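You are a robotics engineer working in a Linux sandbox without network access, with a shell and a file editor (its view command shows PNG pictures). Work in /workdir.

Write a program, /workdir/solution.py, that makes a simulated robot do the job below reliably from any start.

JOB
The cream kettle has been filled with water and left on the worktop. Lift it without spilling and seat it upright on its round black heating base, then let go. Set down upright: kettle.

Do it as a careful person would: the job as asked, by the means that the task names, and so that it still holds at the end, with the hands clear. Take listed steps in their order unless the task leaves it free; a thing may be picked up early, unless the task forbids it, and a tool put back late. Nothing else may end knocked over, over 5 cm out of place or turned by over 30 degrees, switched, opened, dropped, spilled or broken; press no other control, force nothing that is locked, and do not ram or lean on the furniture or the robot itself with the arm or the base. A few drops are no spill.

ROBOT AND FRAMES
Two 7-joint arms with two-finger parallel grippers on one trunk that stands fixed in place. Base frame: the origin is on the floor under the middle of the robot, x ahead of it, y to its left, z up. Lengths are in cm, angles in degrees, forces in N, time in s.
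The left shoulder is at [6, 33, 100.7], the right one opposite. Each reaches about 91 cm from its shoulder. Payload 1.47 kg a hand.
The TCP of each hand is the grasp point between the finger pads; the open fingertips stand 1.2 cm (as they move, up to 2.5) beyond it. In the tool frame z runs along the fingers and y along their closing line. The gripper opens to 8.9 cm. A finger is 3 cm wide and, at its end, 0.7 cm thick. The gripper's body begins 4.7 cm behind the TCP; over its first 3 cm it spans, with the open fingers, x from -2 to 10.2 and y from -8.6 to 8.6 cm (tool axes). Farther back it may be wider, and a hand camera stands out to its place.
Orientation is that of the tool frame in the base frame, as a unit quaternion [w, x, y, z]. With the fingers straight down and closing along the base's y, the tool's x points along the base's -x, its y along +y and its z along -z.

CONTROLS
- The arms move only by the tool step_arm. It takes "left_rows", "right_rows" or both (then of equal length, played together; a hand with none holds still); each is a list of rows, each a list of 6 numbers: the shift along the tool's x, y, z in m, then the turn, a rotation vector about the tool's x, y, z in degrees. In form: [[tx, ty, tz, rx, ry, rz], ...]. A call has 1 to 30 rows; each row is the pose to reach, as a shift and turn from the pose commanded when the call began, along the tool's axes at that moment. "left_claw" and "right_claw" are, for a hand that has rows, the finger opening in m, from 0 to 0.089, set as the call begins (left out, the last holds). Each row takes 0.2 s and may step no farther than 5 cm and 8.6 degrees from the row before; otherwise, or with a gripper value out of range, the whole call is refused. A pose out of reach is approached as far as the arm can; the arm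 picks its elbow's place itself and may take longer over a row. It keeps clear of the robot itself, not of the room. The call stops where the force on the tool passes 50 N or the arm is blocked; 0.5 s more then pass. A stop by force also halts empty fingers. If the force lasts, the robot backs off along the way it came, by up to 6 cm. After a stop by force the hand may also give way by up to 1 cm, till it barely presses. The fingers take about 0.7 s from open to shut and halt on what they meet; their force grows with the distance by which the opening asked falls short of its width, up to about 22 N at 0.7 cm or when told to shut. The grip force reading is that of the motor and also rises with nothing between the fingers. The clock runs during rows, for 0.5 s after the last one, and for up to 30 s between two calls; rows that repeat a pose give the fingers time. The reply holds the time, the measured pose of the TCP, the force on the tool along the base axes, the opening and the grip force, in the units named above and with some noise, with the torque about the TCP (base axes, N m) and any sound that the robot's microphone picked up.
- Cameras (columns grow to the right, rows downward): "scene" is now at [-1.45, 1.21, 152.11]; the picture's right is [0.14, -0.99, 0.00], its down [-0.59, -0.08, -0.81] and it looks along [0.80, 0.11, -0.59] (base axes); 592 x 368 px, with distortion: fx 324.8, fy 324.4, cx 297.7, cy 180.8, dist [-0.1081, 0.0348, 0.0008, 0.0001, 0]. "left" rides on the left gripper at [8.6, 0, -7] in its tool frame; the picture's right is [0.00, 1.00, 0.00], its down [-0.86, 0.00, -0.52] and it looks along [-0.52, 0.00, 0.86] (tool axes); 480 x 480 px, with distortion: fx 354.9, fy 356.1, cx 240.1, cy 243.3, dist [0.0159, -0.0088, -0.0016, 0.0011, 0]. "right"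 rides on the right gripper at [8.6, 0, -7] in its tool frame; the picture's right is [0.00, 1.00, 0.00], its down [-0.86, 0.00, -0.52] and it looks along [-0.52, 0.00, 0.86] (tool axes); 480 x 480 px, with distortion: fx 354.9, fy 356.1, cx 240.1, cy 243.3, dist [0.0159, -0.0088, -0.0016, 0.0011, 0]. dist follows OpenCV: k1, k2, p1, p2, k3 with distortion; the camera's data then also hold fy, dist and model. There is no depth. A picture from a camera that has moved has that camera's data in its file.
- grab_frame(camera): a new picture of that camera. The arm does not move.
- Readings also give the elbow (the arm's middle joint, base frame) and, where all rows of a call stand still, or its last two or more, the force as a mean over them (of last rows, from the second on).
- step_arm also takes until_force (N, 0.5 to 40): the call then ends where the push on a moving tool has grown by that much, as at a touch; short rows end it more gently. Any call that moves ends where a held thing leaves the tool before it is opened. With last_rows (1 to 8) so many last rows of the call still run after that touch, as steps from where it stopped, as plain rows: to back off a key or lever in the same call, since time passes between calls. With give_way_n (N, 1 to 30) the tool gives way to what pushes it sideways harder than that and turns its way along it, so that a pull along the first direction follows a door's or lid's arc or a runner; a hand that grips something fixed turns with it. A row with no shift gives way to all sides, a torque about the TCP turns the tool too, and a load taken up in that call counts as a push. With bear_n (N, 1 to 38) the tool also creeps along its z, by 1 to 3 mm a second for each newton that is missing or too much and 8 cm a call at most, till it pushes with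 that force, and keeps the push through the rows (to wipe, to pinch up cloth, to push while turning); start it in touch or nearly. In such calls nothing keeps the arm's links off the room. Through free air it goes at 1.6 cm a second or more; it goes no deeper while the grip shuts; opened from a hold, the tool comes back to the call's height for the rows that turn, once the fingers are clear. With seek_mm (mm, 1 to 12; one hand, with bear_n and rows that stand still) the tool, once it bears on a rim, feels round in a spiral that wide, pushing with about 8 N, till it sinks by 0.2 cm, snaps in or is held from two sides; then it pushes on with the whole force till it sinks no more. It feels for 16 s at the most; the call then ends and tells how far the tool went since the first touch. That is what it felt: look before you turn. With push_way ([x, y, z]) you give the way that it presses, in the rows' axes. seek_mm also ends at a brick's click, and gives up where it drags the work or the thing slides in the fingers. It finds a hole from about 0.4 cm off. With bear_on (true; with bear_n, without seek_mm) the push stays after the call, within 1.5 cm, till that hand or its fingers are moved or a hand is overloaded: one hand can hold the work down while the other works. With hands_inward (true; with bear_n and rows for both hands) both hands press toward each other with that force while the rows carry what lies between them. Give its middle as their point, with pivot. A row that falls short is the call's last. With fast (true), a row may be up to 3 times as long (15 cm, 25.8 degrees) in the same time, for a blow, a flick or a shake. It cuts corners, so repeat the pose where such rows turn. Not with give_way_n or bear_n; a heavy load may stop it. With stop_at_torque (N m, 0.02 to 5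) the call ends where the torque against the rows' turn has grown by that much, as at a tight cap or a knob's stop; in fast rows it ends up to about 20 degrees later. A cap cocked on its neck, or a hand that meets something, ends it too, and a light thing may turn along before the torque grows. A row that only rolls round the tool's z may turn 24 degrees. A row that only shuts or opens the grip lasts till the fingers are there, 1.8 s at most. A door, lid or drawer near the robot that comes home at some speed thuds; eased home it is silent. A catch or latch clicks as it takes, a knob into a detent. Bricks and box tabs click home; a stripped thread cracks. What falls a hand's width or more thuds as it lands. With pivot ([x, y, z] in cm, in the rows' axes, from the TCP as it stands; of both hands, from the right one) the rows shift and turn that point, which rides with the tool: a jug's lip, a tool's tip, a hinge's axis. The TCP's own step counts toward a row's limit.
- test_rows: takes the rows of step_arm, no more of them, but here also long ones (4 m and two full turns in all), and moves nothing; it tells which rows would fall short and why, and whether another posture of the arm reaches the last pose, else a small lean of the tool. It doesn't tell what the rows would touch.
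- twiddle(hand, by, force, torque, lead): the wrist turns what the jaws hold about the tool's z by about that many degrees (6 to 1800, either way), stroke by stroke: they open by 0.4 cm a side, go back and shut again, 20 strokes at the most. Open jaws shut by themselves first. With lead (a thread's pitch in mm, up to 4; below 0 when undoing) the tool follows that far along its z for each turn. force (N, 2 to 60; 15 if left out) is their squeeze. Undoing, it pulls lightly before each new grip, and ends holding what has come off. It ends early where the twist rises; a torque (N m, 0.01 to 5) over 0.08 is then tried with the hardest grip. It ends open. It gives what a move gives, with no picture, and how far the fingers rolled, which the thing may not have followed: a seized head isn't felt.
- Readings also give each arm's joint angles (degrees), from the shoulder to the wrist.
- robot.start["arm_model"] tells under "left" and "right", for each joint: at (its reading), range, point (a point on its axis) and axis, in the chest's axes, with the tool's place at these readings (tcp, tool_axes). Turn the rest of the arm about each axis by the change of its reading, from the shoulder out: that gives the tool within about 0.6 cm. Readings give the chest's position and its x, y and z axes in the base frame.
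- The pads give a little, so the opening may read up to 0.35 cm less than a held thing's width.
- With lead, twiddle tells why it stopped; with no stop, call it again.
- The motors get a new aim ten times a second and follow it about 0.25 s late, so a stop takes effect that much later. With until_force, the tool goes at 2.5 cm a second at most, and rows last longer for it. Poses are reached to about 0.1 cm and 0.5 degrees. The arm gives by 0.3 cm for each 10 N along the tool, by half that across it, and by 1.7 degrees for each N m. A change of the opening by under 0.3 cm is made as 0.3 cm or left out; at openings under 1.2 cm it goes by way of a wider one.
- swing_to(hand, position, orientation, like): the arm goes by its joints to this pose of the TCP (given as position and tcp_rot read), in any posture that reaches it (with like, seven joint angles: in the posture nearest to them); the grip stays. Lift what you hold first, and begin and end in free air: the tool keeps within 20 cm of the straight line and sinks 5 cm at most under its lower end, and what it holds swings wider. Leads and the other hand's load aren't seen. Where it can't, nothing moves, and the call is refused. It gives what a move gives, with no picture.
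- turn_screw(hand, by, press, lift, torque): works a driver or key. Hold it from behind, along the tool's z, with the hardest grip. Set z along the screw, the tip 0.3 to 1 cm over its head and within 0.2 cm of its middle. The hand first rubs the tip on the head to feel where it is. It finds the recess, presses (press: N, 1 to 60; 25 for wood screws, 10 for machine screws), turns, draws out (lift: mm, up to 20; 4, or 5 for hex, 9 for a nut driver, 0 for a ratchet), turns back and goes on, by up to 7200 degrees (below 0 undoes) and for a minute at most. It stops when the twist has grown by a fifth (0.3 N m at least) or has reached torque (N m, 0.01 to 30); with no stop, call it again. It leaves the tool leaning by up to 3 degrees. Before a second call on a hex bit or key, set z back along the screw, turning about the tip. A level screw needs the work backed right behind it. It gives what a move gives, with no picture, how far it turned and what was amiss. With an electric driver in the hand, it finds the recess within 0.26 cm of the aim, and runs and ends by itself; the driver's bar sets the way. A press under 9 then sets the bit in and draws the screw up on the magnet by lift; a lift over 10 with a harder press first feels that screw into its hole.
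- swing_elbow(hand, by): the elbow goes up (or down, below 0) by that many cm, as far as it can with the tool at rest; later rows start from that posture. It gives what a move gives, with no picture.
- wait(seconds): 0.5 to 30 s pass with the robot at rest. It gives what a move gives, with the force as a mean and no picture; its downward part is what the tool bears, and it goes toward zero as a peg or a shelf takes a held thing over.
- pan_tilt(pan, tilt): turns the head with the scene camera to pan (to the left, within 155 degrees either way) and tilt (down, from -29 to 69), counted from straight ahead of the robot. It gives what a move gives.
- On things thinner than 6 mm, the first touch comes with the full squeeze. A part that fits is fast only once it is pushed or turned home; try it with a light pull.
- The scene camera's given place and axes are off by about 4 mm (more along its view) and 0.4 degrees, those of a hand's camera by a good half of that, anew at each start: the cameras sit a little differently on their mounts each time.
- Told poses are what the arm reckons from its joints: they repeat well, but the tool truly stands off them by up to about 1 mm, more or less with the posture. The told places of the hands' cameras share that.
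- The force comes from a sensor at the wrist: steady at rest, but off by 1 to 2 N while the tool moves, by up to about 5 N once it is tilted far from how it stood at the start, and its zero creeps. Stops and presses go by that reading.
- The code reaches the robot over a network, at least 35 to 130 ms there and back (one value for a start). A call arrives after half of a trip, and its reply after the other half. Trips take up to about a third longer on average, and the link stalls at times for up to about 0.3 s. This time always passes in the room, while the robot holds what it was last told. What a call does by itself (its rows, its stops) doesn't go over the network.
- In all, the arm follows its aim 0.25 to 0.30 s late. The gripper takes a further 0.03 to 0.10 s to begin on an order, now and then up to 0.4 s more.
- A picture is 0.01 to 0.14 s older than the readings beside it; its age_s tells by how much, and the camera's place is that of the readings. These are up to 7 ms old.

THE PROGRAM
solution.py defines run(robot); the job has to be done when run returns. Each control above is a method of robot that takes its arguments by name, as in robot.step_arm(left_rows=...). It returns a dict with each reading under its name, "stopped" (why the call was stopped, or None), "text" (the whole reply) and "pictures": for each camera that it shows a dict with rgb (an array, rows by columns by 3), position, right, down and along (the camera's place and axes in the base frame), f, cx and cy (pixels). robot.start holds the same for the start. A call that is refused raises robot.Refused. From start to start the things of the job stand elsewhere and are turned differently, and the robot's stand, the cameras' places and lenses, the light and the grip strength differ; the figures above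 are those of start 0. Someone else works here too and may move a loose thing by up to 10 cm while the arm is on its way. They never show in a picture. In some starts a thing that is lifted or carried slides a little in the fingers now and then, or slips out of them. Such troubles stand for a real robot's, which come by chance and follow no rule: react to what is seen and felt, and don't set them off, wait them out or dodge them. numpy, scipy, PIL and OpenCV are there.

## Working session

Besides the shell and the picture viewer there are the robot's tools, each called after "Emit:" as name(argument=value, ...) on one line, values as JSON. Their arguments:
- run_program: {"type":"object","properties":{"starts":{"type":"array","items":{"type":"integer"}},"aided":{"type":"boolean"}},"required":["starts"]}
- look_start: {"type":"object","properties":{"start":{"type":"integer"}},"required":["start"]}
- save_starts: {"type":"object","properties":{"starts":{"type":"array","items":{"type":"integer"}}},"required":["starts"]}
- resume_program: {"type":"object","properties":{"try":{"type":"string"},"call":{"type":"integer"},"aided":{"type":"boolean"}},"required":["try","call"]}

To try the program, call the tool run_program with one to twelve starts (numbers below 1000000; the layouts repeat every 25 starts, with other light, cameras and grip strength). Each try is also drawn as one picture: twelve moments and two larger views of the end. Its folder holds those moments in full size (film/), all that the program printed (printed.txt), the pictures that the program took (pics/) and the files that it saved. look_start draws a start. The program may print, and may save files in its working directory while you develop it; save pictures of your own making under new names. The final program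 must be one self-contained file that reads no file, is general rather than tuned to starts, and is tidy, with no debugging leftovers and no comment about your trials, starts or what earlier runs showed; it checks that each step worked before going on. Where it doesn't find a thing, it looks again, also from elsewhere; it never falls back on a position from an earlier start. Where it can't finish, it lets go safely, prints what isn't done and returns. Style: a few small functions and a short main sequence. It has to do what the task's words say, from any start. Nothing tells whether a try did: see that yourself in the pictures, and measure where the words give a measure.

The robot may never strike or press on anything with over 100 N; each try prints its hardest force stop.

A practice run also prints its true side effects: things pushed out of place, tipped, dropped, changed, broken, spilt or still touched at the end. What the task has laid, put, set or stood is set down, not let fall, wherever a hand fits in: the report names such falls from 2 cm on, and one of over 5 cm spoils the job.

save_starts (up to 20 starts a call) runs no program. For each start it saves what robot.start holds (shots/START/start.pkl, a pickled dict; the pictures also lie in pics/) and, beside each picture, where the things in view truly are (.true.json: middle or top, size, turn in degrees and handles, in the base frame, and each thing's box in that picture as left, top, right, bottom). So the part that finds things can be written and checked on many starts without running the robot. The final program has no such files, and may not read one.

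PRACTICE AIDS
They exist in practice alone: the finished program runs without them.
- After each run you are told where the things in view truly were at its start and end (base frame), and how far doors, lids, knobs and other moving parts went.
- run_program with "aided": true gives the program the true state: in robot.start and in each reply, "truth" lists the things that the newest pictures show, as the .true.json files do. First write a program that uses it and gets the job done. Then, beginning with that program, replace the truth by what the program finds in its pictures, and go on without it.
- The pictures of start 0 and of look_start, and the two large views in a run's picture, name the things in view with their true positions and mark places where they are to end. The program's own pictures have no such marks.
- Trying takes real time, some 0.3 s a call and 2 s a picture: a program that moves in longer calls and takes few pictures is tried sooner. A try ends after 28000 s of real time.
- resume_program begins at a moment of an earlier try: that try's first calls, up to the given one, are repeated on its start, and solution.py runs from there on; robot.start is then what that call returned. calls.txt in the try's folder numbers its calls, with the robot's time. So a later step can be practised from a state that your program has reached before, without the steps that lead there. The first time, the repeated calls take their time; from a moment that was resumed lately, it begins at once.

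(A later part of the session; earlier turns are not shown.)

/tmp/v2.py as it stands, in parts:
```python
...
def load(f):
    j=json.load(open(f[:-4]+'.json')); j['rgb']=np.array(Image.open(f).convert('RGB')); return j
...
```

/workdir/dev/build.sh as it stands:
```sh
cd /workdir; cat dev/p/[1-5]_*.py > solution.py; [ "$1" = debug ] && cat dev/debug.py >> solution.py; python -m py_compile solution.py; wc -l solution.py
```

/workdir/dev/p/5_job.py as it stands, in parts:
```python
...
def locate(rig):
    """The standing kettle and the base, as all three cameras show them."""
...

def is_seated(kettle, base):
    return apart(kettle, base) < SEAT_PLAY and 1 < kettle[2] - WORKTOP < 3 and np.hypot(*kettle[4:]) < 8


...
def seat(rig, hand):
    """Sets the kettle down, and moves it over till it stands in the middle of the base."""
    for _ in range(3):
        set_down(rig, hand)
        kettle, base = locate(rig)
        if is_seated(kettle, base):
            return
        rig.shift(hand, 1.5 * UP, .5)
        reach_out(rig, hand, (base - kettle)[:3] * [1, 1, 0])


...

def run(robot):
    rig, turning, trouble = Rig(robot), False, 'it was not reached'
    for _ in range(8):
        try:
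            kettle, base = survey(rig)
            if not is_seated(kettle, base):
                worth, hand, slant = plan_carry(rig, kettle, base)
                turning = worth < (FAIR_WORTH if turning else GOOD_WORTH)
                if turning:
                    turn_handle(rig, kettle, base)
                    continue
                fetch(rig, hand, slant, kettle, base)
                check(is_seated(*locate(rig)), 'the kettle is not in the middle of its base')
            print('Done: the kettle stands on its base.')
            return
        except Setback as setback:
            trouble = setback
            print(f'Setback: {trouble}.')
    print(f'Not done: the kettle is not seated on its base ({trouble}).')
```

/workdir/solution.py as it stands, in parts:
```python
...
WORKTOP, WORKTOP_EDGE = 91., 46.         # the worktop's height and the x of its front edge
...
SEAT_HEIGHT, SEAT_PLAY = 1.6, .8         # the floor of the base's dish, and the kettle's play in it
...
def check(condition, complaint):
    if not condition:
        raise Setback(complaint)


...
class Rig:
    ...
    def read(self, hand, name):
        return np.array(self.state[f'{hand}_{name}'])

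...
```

View /tmp/z.png

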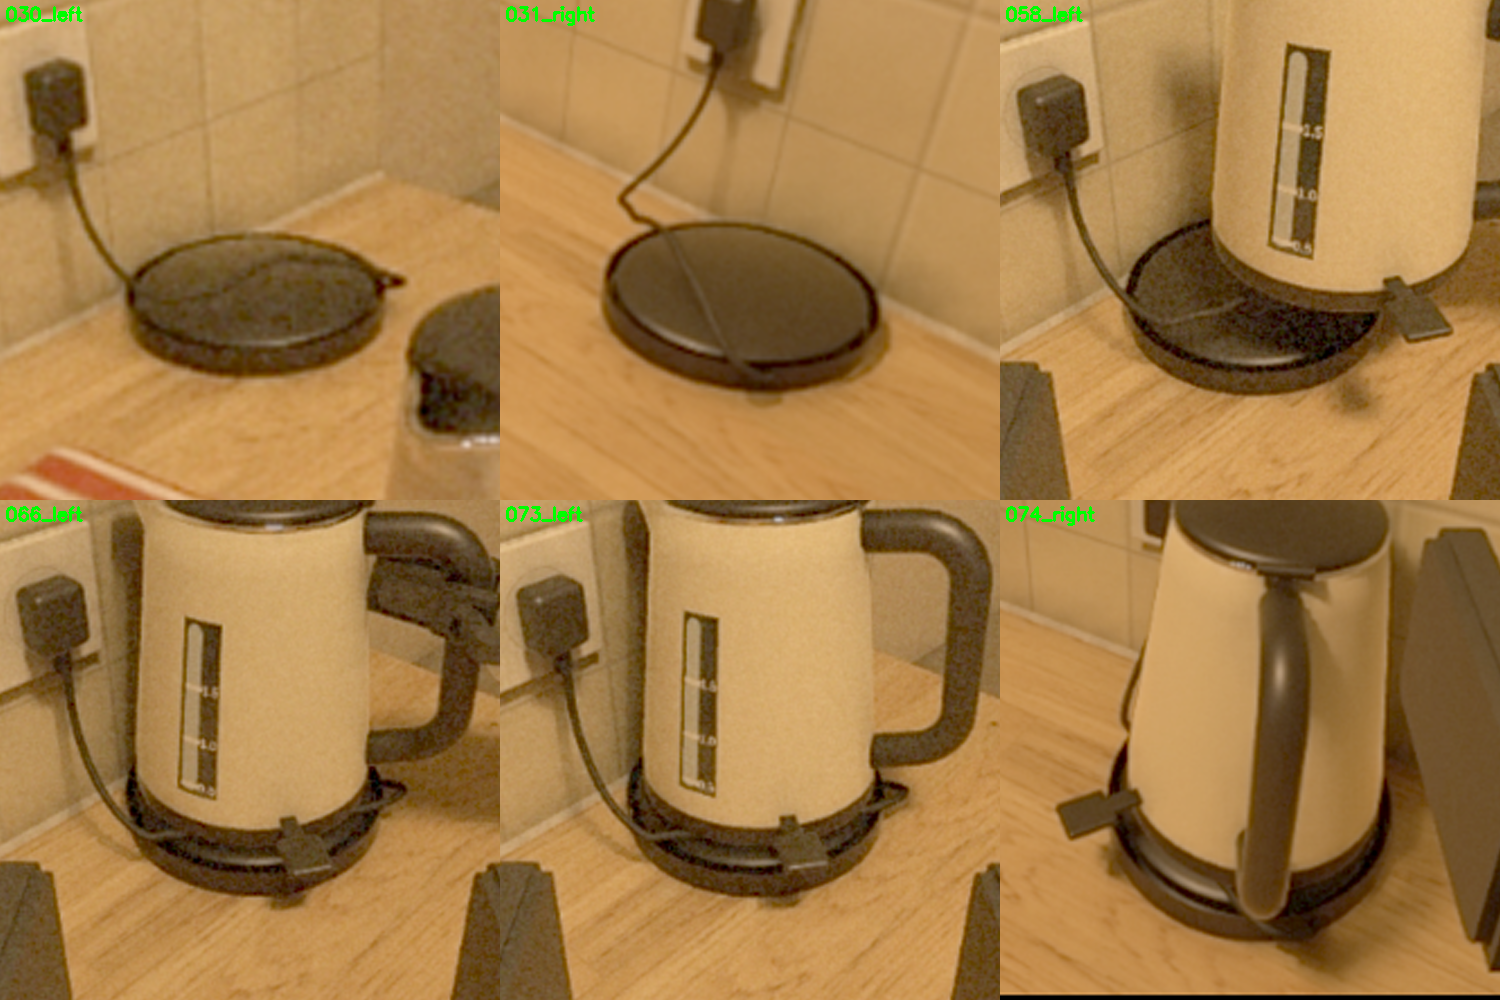

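Emit:
save_starts(starts=[22])

```text
shots/22: start.pkl, pics/000_scene.true.json, pics/000_right.true.json, pics/000_left.true.json
```

```bash
cd /workdir && python - <<'E'
from PIL import Image
ims=[Image.open(f'runs/026_start{s}/film.png').crop((0,600,1280,1000)) for s in (20,21,23,24)]
o=Image.new('RGB',(1280,1600))
for i,m in enumerate(ims): o.paste(m,(0,400*i))
o.save('/tmp/z2.png')
E
```

```text
(no output)
```

View /tmp/z2.png

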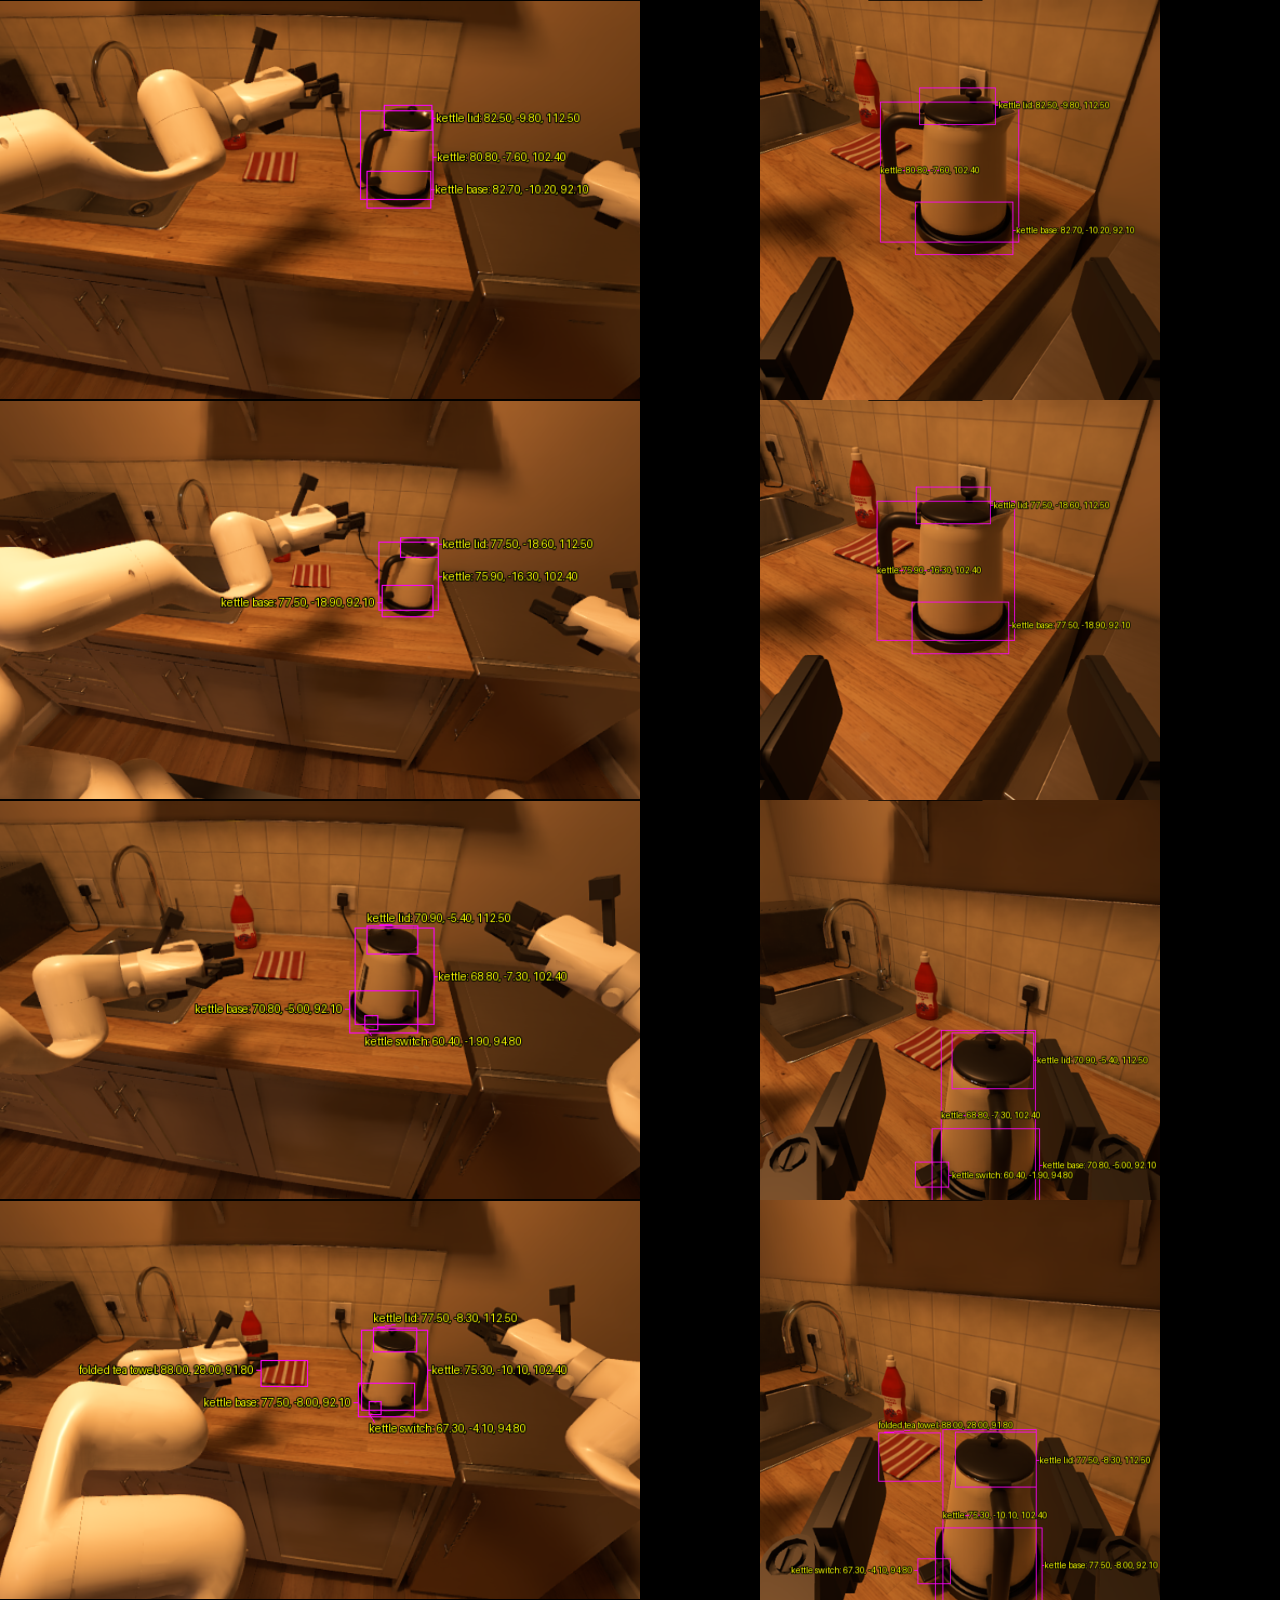

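```bash
cd /workdir && python - <<'E'
import json,glob
for s in range(25):
    for f in glob.glob(f'shots/{s}/pics/*.true.json'):
        j=json.load(open(f)); j=j if isinstance(j,list) else j.get('things',j)
        b=[x for x in j if x['name']=='kettle base']
        if b: print(s,{k:b[0][k] for k in ('centre','yaw','tilt','size') if k in b[0]}); break
E
```

```text
0 {'centre': [98.8, 0.8, 92.1], 'yaw': -85.0, 'tilt': 180, 'size': [17.9, 17.9, 2.3]}
1 {'centre': [96.8, -6.2, 92.7], 'yaw': 141.0, 'tilt': 4, 'size': [17.9, 17.9, 2.3]}
2 {'centre': [98.2, -0.4, 92.1], 'yaw': 162.0, 'tilt': 0, 'size': [17.9, 17.9, 2.3]}
3 {'centre': [98.1, 4.6, 92.1], 'yaw': -108.0, 'tilt': 0, 'size': [17.9, 17.9, 2.3]}
4 {'centre': [87.7, -16.7, 92.1], 'yaw': -84.0, 'tilt': 0, 'size': [17.9, 17.9, 2.3]}
5 {'centre': [98.2, -5.4, 92.1], 'yaw': 2.0, 'tilt': 0, 'size': [17.9, 17.9, 2.3]}
6 {'centre': [89.8, -17.2, 92.1], 'yaw': -102.0, 'tilt': 0, 'size': [17.9, 17.9, 2.3]}
7 {'centre': [93.2, -21.5, 92.1], 'yaw': 0.0, 'tilt': 0, 'size': [17.9, 17.9, 2.3]}
8 {'centre': [80.7, -7.8, 92.1], 'yaw': -94.0, 'tilt': 0, 'size': [17.9, 17.9, 2.3]}
9 {'centre': [98.2, 4.6, 92.1], 'yaw': -139.0, 'tilt': 0, 'size': [17.9, 17.9, 2.3]}
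10 {'centre': [98.2, 4.6, 92.1], 'yaw': 41.0, 'tilt': 0, 'size': [17.9, 17.9, 2.3]}
11 {'centre': [98.1, -0.4, 92.1], 'yaw': -88.0, 'tilt': 0, 'size': [17.9, 17.9, 2.3]}
12 {'centre': [98.2, -0.4, 92.1], 'yaw': -133.0, 'tilt': 0, 'size': [17.9, 17.9, 2.3]}
13 {'centre': [86.2, -8.2, 92.1], 'yaw': -55.0, 'tilt': 0, 'size': [17.9, 17.9, 2.3]}
14 {'centre': [98.2, 4.6, 92.1], 'yaw': -64.0, 'tilt': 0, 'size': [17.9, 17.9, 2.3]}
15 {'centre': [98.2, 4.6, 92.1], 'yaw': 32.0, 'tilt': 0, 'size': [17.9, 17.9, 2.3]}
16 {'centre': [98.2, -0.4, 92.1], 'yaw': 162.0, 'tilt': 0, 'size': [17.9, 17.9, 2.3]}
17 {'centre': [88.0, -12.9, 92.1], 'yaw': -4.0, 'tilt': 0, 'size': [17.9, 17.9, 2.3]}
18 {'centre': [98.2, -5.4, 92.1], 'yaw': -124.0, 'tilt': 0, 'size': [17.9, 17.9, 2.3]}
19 {'centre': [98.2, -5.4, 92.1], 'yaw': 26.0, 'tilt': 0, 'size': [17.9, 17.9, 2.3]}
22 {'centre': [100.1, -4.7, 92.1], 'yaw': -41.0, 'tilt': 180, 'size': [17.9, 17.9, 2.3]}
```

```bash
cd /workdir && for d in runs/0{20,21,22,23,24,25}_*; do s=${d##*start}; l=$(grep "SEE locate" $d/trace.txt | tail -1); echo "$((s%25)) $(echo $l | sed -E 's/.* k \[[^,]*, [^,]*, ([^,]*),.*off \[[^,]*, [^,]*, ([^]]*)\]/\1 \2/')"; done | sort -n | awk '{a[$1]=a[$1]" "$2"/"$3} END{for(k in a) print k":"a[k]}' | sort -n
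```

```text
0: 93.1/2.21 93.2/2.23 93.3/2.29 93.3/2.31 93.4/2.34
1: 92.9/1.85 93.0/2.01
2: 93.2/2.23 93.3/2.3
3: 92.6/1.57 92.6/1.66 92.7/1.66
4: 92.6/1.59
5: / 92.6/1.57 92.7/1.64
7: 92.4/1.42 92.5/1.52 92.6/1.55 92.6/1.57 92.6/1.63
8: 92.5/1.54 92.6/1.55 92.6/1.56
9: 92.6/1.6 92.6/1.62 92.7/1.66 92.8/1.81
10: 92.6/1.58 92.7/1.67
11: 92.7/1.65 92.7/1.66
12: 92.5/1.51 92.6/1.61 92.8/1.73
13: 92.7/1.65 92.7/1.65
14: 92.6/1.63
15: 92.6/1.59 92.6/1.61
16: 93.2/2.19 93.3/2.27
17: 92.5/1.53 92.5/1.54 92.6/1.58 92.8/1.78
18: 92.5/1.53 92.7/1.66
19: 91.1/0.12 92.6/1.58 92.6/1.63
```

```bash
cd /workdir && for d in runs/0{20,21,22}_*; do s=${d##*start}; [ $((s%25)) = 19 ] && { echo $d; cat $d/printed.txt; grep "SEE\|FAILED" $d/trace.txt | tail -6 | cut -c1-170; }; done
```

```text
runs/020_start119
Done: the kettle stands on its base.
   SEE survey/locate k [63.5, 11.9, 91.0, 268.8, 0.0, -0.1] b [98.2, -5.2, 91.0] sup [0.85, 0.95] off [-34.65, 17.09, -0.03]
   SEE fetch/confirm k [63.5, 11.9, 91.0, 268.3, -0.0, -0.3] b [98.2, -5.2, 91.0] sup [0.93, 0.97] off [-34.66, 17.1, -0.05]
   SEE fetch/confirm k [63.6, 11.9, 91.0, 268.1, -0.1, -0.2] b [98.3, -5.2, 91.0] sup [0.82, 0.93] off [-34.71, 17.09, -0.05]
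   SEE fetch/carry/watch_base k [93.1, -6.5, 99.2, 209.7, -0.1, 0.1] b [98.2, -5.4, 91.0] sup [0.83, 0.95] off [-5.08, -1.06, 8.28]
   SEE fetch/seat/locate k [98.6, -5.2, 92.6, 209.5, 0.2, 0.2] b [98.4, -5.2, 91.0] sup [0.83, 0.85] off [0.2, 0.03, 1.56]
   SEE locate k [98.4, -5.2, 92.6, 209.6, -0.1, -0.1] b [98.2, -5.2, 91.0] sup [0.92, 0.85] off [0.17, 0.03, 1.58]
runs/021_start144
fault 19 ('aim', (0, 1.6))
Setback: the base is not in sight.
Done: the kettle stands on its base.
   SEE fetch/confirm k [63.2, 11.8, 90.9, 267.9, 0.1, -0.3] b [97.8, -5.3, 91.0] sup [0.84, 0.97] off [-34.59, 17.08, -0.09]
   SEE fetch/carry/watch_base/watch_base k [92.6, -6.4, 99.1, 208.4, 0.1, -0.4] b [97.8, -5.2, 90.9] sup [0.85, 0.93] off [-5.24, -1.21, 8.16]
   SEE fetch/seat/locate k [98.2, -3.4, 92.5, 208.6, 0.3, -0.9] b [98.2, -4.0, 91.0] sup [0.84, 0.76] off [0.02, 0.57, 1.54]
   SEE locate k [98.5, -3.8, 91.1, 207.1, 0.0, 0.3] b [99.9, 27.9, 91.0] sup [0.92, 0.28] off [-1.38, -31.73, 0.12]
   FAILED the base is not in sight
   SEE survey/survey/locate k [98.0, -3.8, 92.5, 207.3, -0.1, -0.3] b [97.9, -4.1, 91.0] sup [0.94, 0.89] off [0.04, 0.34, 1.51]
runs/022_start4019
Done: the kettle stands on its base.
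   SEE survey/locate k [63.5, 11.5, 91.0, 268.6, 0.0, -0.1] b [98.3, -5.6, 91.0] sup [0.84, 0.95] off [-34.79, 17.09, -0.03]
   SEE fetch/confirm k [63.6, 11.5, 91.0, 268.2, 0.0, -0.2] b [98.2, -5.5, 91.1] sup [0.93, 0.95] off [-34.58, 16.97, -0.09]
   SEE fetch/confirm k [63.6, 11.5, 91.0, 268.0, -0.1, -0.3] b [98.2, -5.5, 91.1] sup [0.86, 0.93] off [-34.57, 16.96, -0.09]
   SEE fetch/carry/watch_base k [93.2, -7.1, 99.0, 209.2, -0.5, -0.2] b [98.1, -5.4, 91.0] sup [0.83, 0.93] off [-4.89, -1.66, 8.03]
   SEE fetch/seat/locate k [98.3, -5.4, 92.7, 209.1, 0.1, -0.5] b [98.1, -5.4, 91.0] sup [0.87, 0.79] off [0.16, 0.09, 1.67]
   SEE locate k [98.3, -5.5, 92.6, 209.1, -0.0, -0.3] b [98.1, -5.5, 91.0] sup [0.92, 0.9] off [0.18, -0.01, 1.63]
```

```bash
cd /workdir && python - <<'E'
def sub(f,a,b):
    s=open(f).read(); assert s.count(a)==1,(f,a,s.count(a)); open(f,'w').write(s.replace(a,b))
sub('dev/p/5_job.py','''def run(robot):
''','''def report(kettle):
    """Tells whether the kettle has sunk all the way into its base."""
    gap = kettle[2] - WORKTOP - SEAT_HEIGHT
    if gap < .45:
        print('Done: the kettle is seated on its base.')
    else:
        print(f'The kettle stands in the middle of its base, but {gap:.1f} cm high: something keeps it from sinking in.')


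def run(robot):
''')
sub('dev/p/5_job.py','''                check(is_seated(*locate(rig)), 'the kettle is not in the middle of its base')
            print('Done: the kettle stands on its base.')
            return
''','''                kettle, base = locate(rig)
                check(is_seated(kettle, base), 'the kettle is not in the middle of its base')
            report(kettle)
            return
''')
s=open('dev/p/5_job.py').read().replace('is_seated','is_on_base').replace("but {gap:.1f} cm high: something keeps it from sinking in.","but {gap:.1f} cm high: it has not sunk in.")
open('dev/p/5_job.py','w').write(s)
E
sh dev/build.sh && awk 'length>120{print FILENAME": "FNR": "length}' solution.py; tail -34 solution.py; md5sum solution.py
```

```text
667 solution.py
    finally:
        let_go(rig, hand)
    rise(rig, hand)


def report(kettle):
    """Tells whether the kettle has sunk all the way into its base."""
    gap = kettle[2] - WORKTOP - SEAT_HEIGHT
    if gap < .45:
        print('Done: the kettle is seated on its base.')
    else:
        print(f'The kettle stands in the middle of its base, but {gap:.1f} cm high: it has not sunk in.')


def run(robot):
    rig, turning, trouble = Rig(robot), False, 'it was not reached'
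    for _ in range(8):
        try:
            kettle, base = survey(rig)
            if not is_on_base(kettle, base):
                worth, hand, slant = plan_carry(rig, kettle, base)
                turning = worth < (FAIR_WORTH if turning else GOOD_WORTH)
                if turning:
                    turn_handle(rig, kettle, base)
                    continue
                fetch(rig, hand, slant, kettle, base)
                kettle, base = locate(rig)
                check(is_on_base(kettle, base), 'the kettle is not in the middle of its base')
            report(kettle)
            return
        except Setback as setback:
            trouble = setback
            print(f'Setback: {trouble}.')
    print(f'Not done: the kettle is not seated on its base ({trouble}).')
f8985fca1f2e76958fa2957ddb1c5c62  solution.py
```

Emit:
run_program(starts=[300,301,302,303,304,305,306,307,308,309,310,311])

```text
start 300: the program ran to its end; ended at 73 s after 42 calls; force stops 0; side effects: none; picture: runs/028_start300/film.png
truly, at the start (base frame, cm): kettle middle [62.5, 33.0, 100.8], turned -117.0 degrees; kettle base middle [98.8, 0.8, 92.1], turned -85.0 degrees
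truly, at the end (base frame, cm): kettle middle [95.7, -1.1, 103.1], turned -148.0 degrees; kettle base middle [98.8, 0.8, 92.1], turned -85.0 degrees; folded tea towel middle [88.0, 28.0, 91.8], turned -84.0 degrees; kettle switch middle [88.6, 5.9, 95.5], turned to 0.0 degrees (shut 0.0, open 14.0); washing-up liquid middle [99.0, 43.0, 102.2], turned -75.0 degrees; kettle lid middle [98.1, 0.4, 113.2], turned to -0.0 degrees (shut 0.0, open 82.0); kettle base cord middle [97.1, 8.6, 97.7]; kettle base plug middle [107.8, 10.0, 107.0], turned -90.0 degrees
truly, parts that move: kettle lid turns from 0 (shut) to 82 (open) degrees: -0 at the start, -0 to -0 on the way, -0 at the end; kettle switch turns from 0 (shut) to 14 (open) degrees: -0 at the start, -0 to -0 on the way, 0 at the end
The kettle stands in the middle of its base, but 0.6 cm high: it has not sunk in.

start 301: the program ran to its end; ended at 129 s after 71 calls; force stops 0; side effects: none; picture: runs/028_start301/film.png
truly, at the start (base frame, cm): kettle middle [63.3, 28.6, 100.8], turned -67.0 degrees; kettle base middle [96.8, -6.2, 92.7], turned 141.0 degrees; kettle lid middle [62.3, 31.2, 110.9], turned to -0.0 degrees (shut 0.0, open 82.0); kettle switch middle [55.4, 22.6, 93.2], turned to -0.0 degrees (shut 0.0, open 14.0)
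truly, at the end (base frame, cm): kettle middle [95.0, -8.2, 102.9], turned -145.0 degrees; kettle base middle [97.4, -6.3, 92.7], turned 144.0 degrees; folded tea towel middle [88.0, 23.0, 91.8], turned -84.0 degrees; kettle switch middle [87.7, -1.5, 95.3], turned to 0.0 degrees (shut 0.0, open 14.0); washing-up liquid middle [99.0, 38.0, 102.2], turned -75.0 degrees; kettle lid middle [97.2, -6.8, 113.1], turned to -0.0 degrees (shut 0.0, open 82.0); kettle base plug middle [107.8, 5.0, 107.0], turned -90.0 degrees; kettle base cord middle [100.8, -1.7, 94.0]
truly, parts that move: kettle lid turns from 0 (shut) to 82 (open) degrees: -0 at the start, -0 to -0 on the way, -0 at the end; kettle switch turns from 0 (shut) to 14 (open) degrees: -0 at the start, -0 to -0 on the way, 0 at the end
The kettle stands in the middle of its base, but 0.6 cm high: it has not sunk in.

start 302: the program ran to its end; ended at 128 s after 60 calls; force stops 0; side effects: none; picture: runs/028_start302/film.png
truly, at the start (base frame, cm): kettle middle [65.6, 31.7, 100.8], turned 78.0 degrees; kettle base middle [98.2, -0.4, 92.1], turned 162.0 degrees; kettle lid middle [65.0, 28.9, 110.9], turned to -0.0 degrees (shut 0.0, open 82.0)
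truly, at the end (base frame, cm): kettle middle [95.4, 0.7, 102.7], turned 149.0 degrees; kettle base middle [98.5, -0.7, 92.1], turned 164.0 degrees; kettle lid middle [96.8, -0.6, 113.0], turned to -0.0 degrees (shut 0.0, open 82.0)
truly, parts that move: kettle lid turns from 0 (shut) to 82 (open) degrees: -0 at the start, -0 to -0 on the way, -0 at the end; kettle switch turns from 0 (shut) to 14 (open) degrees: -0 at the start, -0 to -0 on the way, 0 at the end
The kettle stands in the middle of its base, but 0.7 cm high: it has not sunk in.

start 303: the program ran to its end; ended at 118 s after 59 calls; force stops 0; side effects: none; picture: runs/028_start303/film.png
truly, at the start (base frame, cm): kettle middle [58.5, 23.5, 100.8], turned 38.0 degrees; kettle base middle [98.1, 4.6, 92.1], turned -108.0 degrees; kettle lid middle [56.2, 21.9, 110.9], turned to -0.0 degrees (shut 0.0, open 82.0); kettle switch middle [66.3, 17.4, 93.2], turned to -0.0 degrees (shut 0.0, open 14.0)
truly, at the end (base frame, cm): kettle middle [95.6, 6.2, 102.4], turned 151.0 degrees; kettle base middle [98.1, 4.6, 92.1], turned -108.0 degrees; kettle lid middle [98.0, 4.8, 112.5], turned to -0.0 degrees (shut 0.0, open 82.0)
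truly, parts that move: kettle lid turns from 0 (shut) to 82 (open) degrees: -0 at the start, -0 to -0 on the way, -0 at the end; kettle switch turns from 0 (shut) to 14 (open) degrees: -0 at the start, -0 to -0 on the way, 0 at the end
Done: the kettle is seated on its base.

start 304: the program ran to its end; ended at 126 s after 59 calls; force stops 0; side effects: none; picture: runs/028_start304/film.png
truly, at the start (base frame, cm): kettle middle [63.0, 14.3, 100.8], turned -160.0 degrees; kettle base middle [87.7, -16.7, 92.1], turned -84.0 degrees; kettle lid middle [65.7, 15.2, 110.9], turned to -0.0 degrees (shut 0.0, open 82.0); kettle switch middle [57.5, 22.6, 93.2], turned to -0.0 degrees (shut 0.0, open 14.0)
truly, at the end (base frame, cm): kettle middle [85.2, -18.4, 102.4], turned -149.0 degrees; kettle base middle [87.7, -16.7, 92.1], turned -84.0 degrees; kettle lid middle [87.6, -17.0, 112.5], turned to -0.0 degrees (shut 0.0, open 82.0); kettle switch middle [78.2, -11.4, 94.8], turned to 0.0 degrees (shut 0.0, open 14.0); folded tea towel middle [93.0, 28.0, 91.8], turned -84.0 degrees
truly, parts that move: kettle lid turns from 0 (shut) to 82 (open) degrees: -0 at the start, -0 to -0 on the way, -0 at the end; kettle switch turns from 0 (shut) to 14 (open) degrees: -0 at the start, -0 to -0 on the way, 0 at the end
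Done: the kettle is seated on its base.

start 305: the program ran to its end; ended at 120 s after 59 calls; force stops 0; side effects: none; picture: runs/028_start305/film.png
truly, at the start (base frame, cm): kettle middle [60.5, 10.1, 100.8], turned -38.0 degrees; kettle base middle [98.2, -5.4, 92.1], turned 2.0 degrees; kettle lid middle [58.3, 11.8, 110.9], turned to -0.0 degrees (shut 0.0, open 82.0); kettle switch middle [56.5, 1.0, 93.2], turned to -0.0 degrees (shut 0.0, open 14.0)
truly, at the end (base frame, cm): kettle middle [95.4, -6.8, 102.4], turned -151.0 degrees; kettle base middle [98.2, -5.4, 92.1], turned 2.0 degrees; folded tea towel middle [88.0, 23.0, 91.8], turned -84.0 degrees; washing-up liquid middle [99.0, 38.0, 102.2], turned -75.0 degrees; kettle switch middle [88.7, 0.5, 94.8], turned to 0.0 degrees (shut 0.0, open 14.0); kettle lid middle [97.9, -5.5, 112.5], turned to -0.0 degrees (shut 0.0, open 82.0); kettle base cord middle [100.4, 9.0, 95.5]; kettle base plug middle [107.8, 5.0, 107.0], turned -90.0 degrees
truly, parts that move: kettle lid turns from 0 (shut) to 82 (open) degrees: -0 at the start, -0 to -0 on the way, -0 at the end; kettle switch turns from 0 (shut) to 14 (open) degrees: -0 at the start, -0 to -0 on the way, 0 at the end
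Done: the kettle is seated on its base.

start 306: the program ran to its end; ended at 131 s after 60 calls; force stops 0; side effects: none; picture: runs/028_start306/film.png
truly, at the start (base frame, cm): kettle middle [61.8, 8.9, 100.8], turned 18.0 degrees; kettle base middle [89.8, -17.2, 92.1], turned -102.0 degrees; kettle lid middle [59.1, 8.2, 110.9], turned to -0.0 degrees (shut 0.0, open 82.0); kettle switch middle [67.0, 0.5, 93.2], turned to -0.0 degrees (shut 0.0, open 14.0)
truly, at the end (base frame, cm): kettle middle [87.4, -18.9, 102.4], turned -150.0 degrees; kettle base middle [89.8, -17.2, 92.1], turned -102.0 degrees; kettle lid middle [89.8, -17.5, 112.5], turned to -0.0 degrees (shut 0.0, open 82.0); folded tea towel middle [88.0, 28.0, 91.8], turned -84.0 degrees; kettle switch middle [80.4, -11.7, 94.8], turned to 0.0 degrees (shut 0.0, open 14.0); kettle base plug middle [107.8, 10.0, 107.0], turned -90.0 degrees
truly, parts that move: kettle lid turns from 0 (shut) to 82 (open) degrees: -0 at the start, -0 to -0 on the way, -0 at the end; kettle switch turns from 0 (shut) to 14 (open) degrees: -0 at the start, -0 to -0 on the way, 0 at the end
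Done: the kettle is seated on its base.

start 307: the program ran to its end; ended at 72 s after 42 calls; force stops 0; side effects: none; picture: runs/028_start307/film.png
truly, at the start (base frame, cm): kettle middle [65.0, -13.9, 100.8], turned -101.0 degrees; kettle base middle [93.2, -21.5, 92.1], turned 0.0 degrees; kettle lid middle [65.6, -11.1, 110.9], turned to -0.0 degrees (shut 0.0, open 82.0); kettle switch middle [55.1, -14.4, 93.2], turned to -0.0 degrees (shut 0.0, open 14.0)
truly, at the end (base frame, cm): kettle middle [90.9, -23.0, 102.4], turned -152.0 degrees; kettle base middle [93.2, -21.5, 92.1], turned 0.0 degrees; folded tea towel middle [93.0, 23.0, 91.8], turned -84.0 degrees; kettle lid middle [93.4, -21.7, 112.5], turned to -0.0 degrees (shut 0.0, open 82.0); kettle switch middle [84.2, -15.6, 94.8], turned to 0.0 degrees (shut 0.0, open 14.0); kettle base cord middle [101.2, -1.4, 95.6]; kettle base plug middle [112.8, 5.0, 107.0], turned -90.0 degrees
truly, parts that move: kettle lid turns from 0 (shut) to 82 (open) degrees: -0 at the start, -0 to -0 on the way, -0 at the end; kettle switch turns from 0 (shut) to 14 (open) degrees: -0 at the start, -0 to -0 on the way, 0 at the end
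Done: the kettle is seated on its base.

start 308: the program ran to its end; ended at 71 s after 42 calls; force stops 0; side effects: none; picture: runs/028_start308/film.png
truly, at the start (base frame, cm): kettle middle [60.2, 15.1, 100.8], turned -86.0 degrees; kettle base middle [80.7, -7.8, 92.1], turned -94.0 degrees; kettle lid middle [60.1, 17.9, 110.9], turned to -0.0 degrees (shut 0.0, open 82.0); kettle switch middle [50.7, 12.1, 93.2], turned to -0.0 degrees (shut 0.0, open 14.0)
truly, at the end (base frame, cm): kettle middle [78.5, -9.8, 102.4], turned -141.0 degrees; kettle base middle [80.7, -7.8, 92.1], turned -94.0 degrees; kettle lid middle [80.7, -8.0, 112.5], turned to -0.0 degrees (shut 0.0, open 82.0); kettle switch middle [70.6, -3.7, 94.8], turned to 0.0 degrees (shut 0.0, open 14.0); folded tea towel middle [88.0, 28.0, 91.8], turned -84.0 degrees
truly, parts that move: kettle lid turns from 0 (shut) to 82 (open) degrees: -0 at the start, -0 to -0 on the way, -0 at the end; kettle switch turns from 0 (shut) to 14 (open) degrees: -0 at the start, -0 to -0 on the way, 0 at the end
Done: the kettle is seated on its base.

start 309: the program ran to its end; ended at 127 s after 63 calls; force stops 0; side effects: none; picture: runs/028_start309/film.png
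truly, at the start (base frame, cm): kettle middle [61.8, 37.7, 100.8], turned -143.0 degrees; kettle base middle [98.2, 4.6, 92.1], turned -139.0 degrees; kettle switch middle [54.1, 44.0, 93.2], turned to -0.0 degrees (shut 0.0, open 14.0)
truly, at the end (base frame, cm): kettle middle [96.6, 6.2, 102.4], turned 143.0 degrees; kettle base middle [98.6, 4.3, 92.1], turned -140.0 degrees; kettle lid middle [98.8, 4.4, 112.5], turned to -0.0 degrees (shut 0.0, open 82.0); kettle base plug middle [107.8, 15.0, 107.0], turned -90.0 degrees
truly, parts that move: kettle switch turns from 0 (shut) to 14 (open) degrees: -0 at the start, -0 to -0 on the way, 0 at the end; kettle lid turns from 0 (shut) to 82 (open) degrees: -0 at the start, -0 to -0 on the way, -0 at the end
Done: the kettle is seated on its base.

start 310: the program ran to its end; ended at 119 s after 59 calls; force stops 0; side effects: none; picture: runs/028_start310/film.png
truly, at the start (base frame, cm): kettle middle [59.3, 21.0, 100.8], turned -175.0 degrees; kettle base middle [98.2, 4.6, 92.1], turned 41.0 degrees; kettle lid middle [62.1, 21.2, 110.9], turned to -0.0 degrees (shut 0.0, open 82.0); kettle switch middle [56.0, 30.4, 93.2], turned to -0.0 degrees (shut 0.0, open 14.0)
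truly, at the end (base frame, cm): kettle middle [96.0, 6.4, 102.4], turned 151.0 degrees; kettle base middle [98.2, 4.6, 92.1], turned 41.0 degrees; kettle lid middle [98.4, 5.0, 112.5], turned to -0.0 degrees (shut 0.0, open 82.0); kettle base cord middle [96.6, 15.6, 97.1]
truly, parts that move: kettle lid turns from 0 (shut) to 82 (open) degrees: -0 at the start, -0 to -0 on the way, -0 at the end; kettle switch turns from 0 (shut) to 14 (open) degrees: -0 at the start, -0 to -0 on the way, 0 at the end
Done: the kettle is seated on its base.

start 311: the program ran to its end; ended at 122 s after 60 calls; force stops 0; side effects: none; picture: runs/028_start311/film.png
truly, at the start (base frame, cm): kettle middle [62.3, 14.8, 100.8], turned -47.0 degrees; kettle base middle [98.1, -0.4, 92.1], turned -88.0 degrees; kettle lid middle [60.5, 16.9, 110.9], turned to -0.0 degrees (shut 0.0, open 82.0); kettle switch middle [56.8, 6.5, 93.2], turned to -0.0 degrees (shut 0.0, open 14.0)
truly, at the end (base frame, cm): kettle middle [95.8, -1.9, 102.4], turned -149.0 degrees; kettle base middle [98.1, -0.4, 92.1], turned -88.0 degrees; folded tea towel middle [88.0, 28.0, 91.8], turned -84.0 degrees; kettle switch middle [88.8, 5.1, 94.8], turned to 0.0 degrees (shut 0.0, open 14.0); washing-up liquid middle [99.0, 43.0, 102.2], turned -75.0 degrees; kettle lid middle [98.3, -0.5, 112.5], turned to -0.0 degrees (shut 0.0, open 82.0); kettle base plug middle [107.8, 10.0, 107.0], turned -90.0 degrees
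truly, parts that move: kettle lid turns from 0 (shut) to 82 (open) degrees: -0 at the start, -0 to -0 on the way, -0 at the end; kettle switch turns from 0 (shut) to 14 (open) degrees: -0 at the start, -0 to -0 on the way, 0 at the end
Done: the kettle is seated on its base.
```

```bash
cd /workdir && python - <<'E'
def sub(f,a,b):
    s=open(f).read(); assert s.count(a)==1,(f,a,s.count(a)); open(f,'w').write(s.replace(a,b))
sub('dev/p/5_job.py',"""print(f'The kettle stands in the middle of its base, but {gap:.1f} cm high: it has not sunk in.')""","""print(f'The kettle is centred on its base, but stands {gap:.1f} cm high: it may not be fully seated.')""")
sub('dev/p/5_job.py',"Tells whether the kettle has sunk all the way into its base.","Tells whether the kettle on its base is as low as a seated one.")
E
sh dev/build.sh && awk 'length>120{print FILENAME": "FNR": "length}' solution.py; md5sum solution.py
```

```text
667 solution.py
361b16e1828519fa1361773e759d7ea3  solution.py
```

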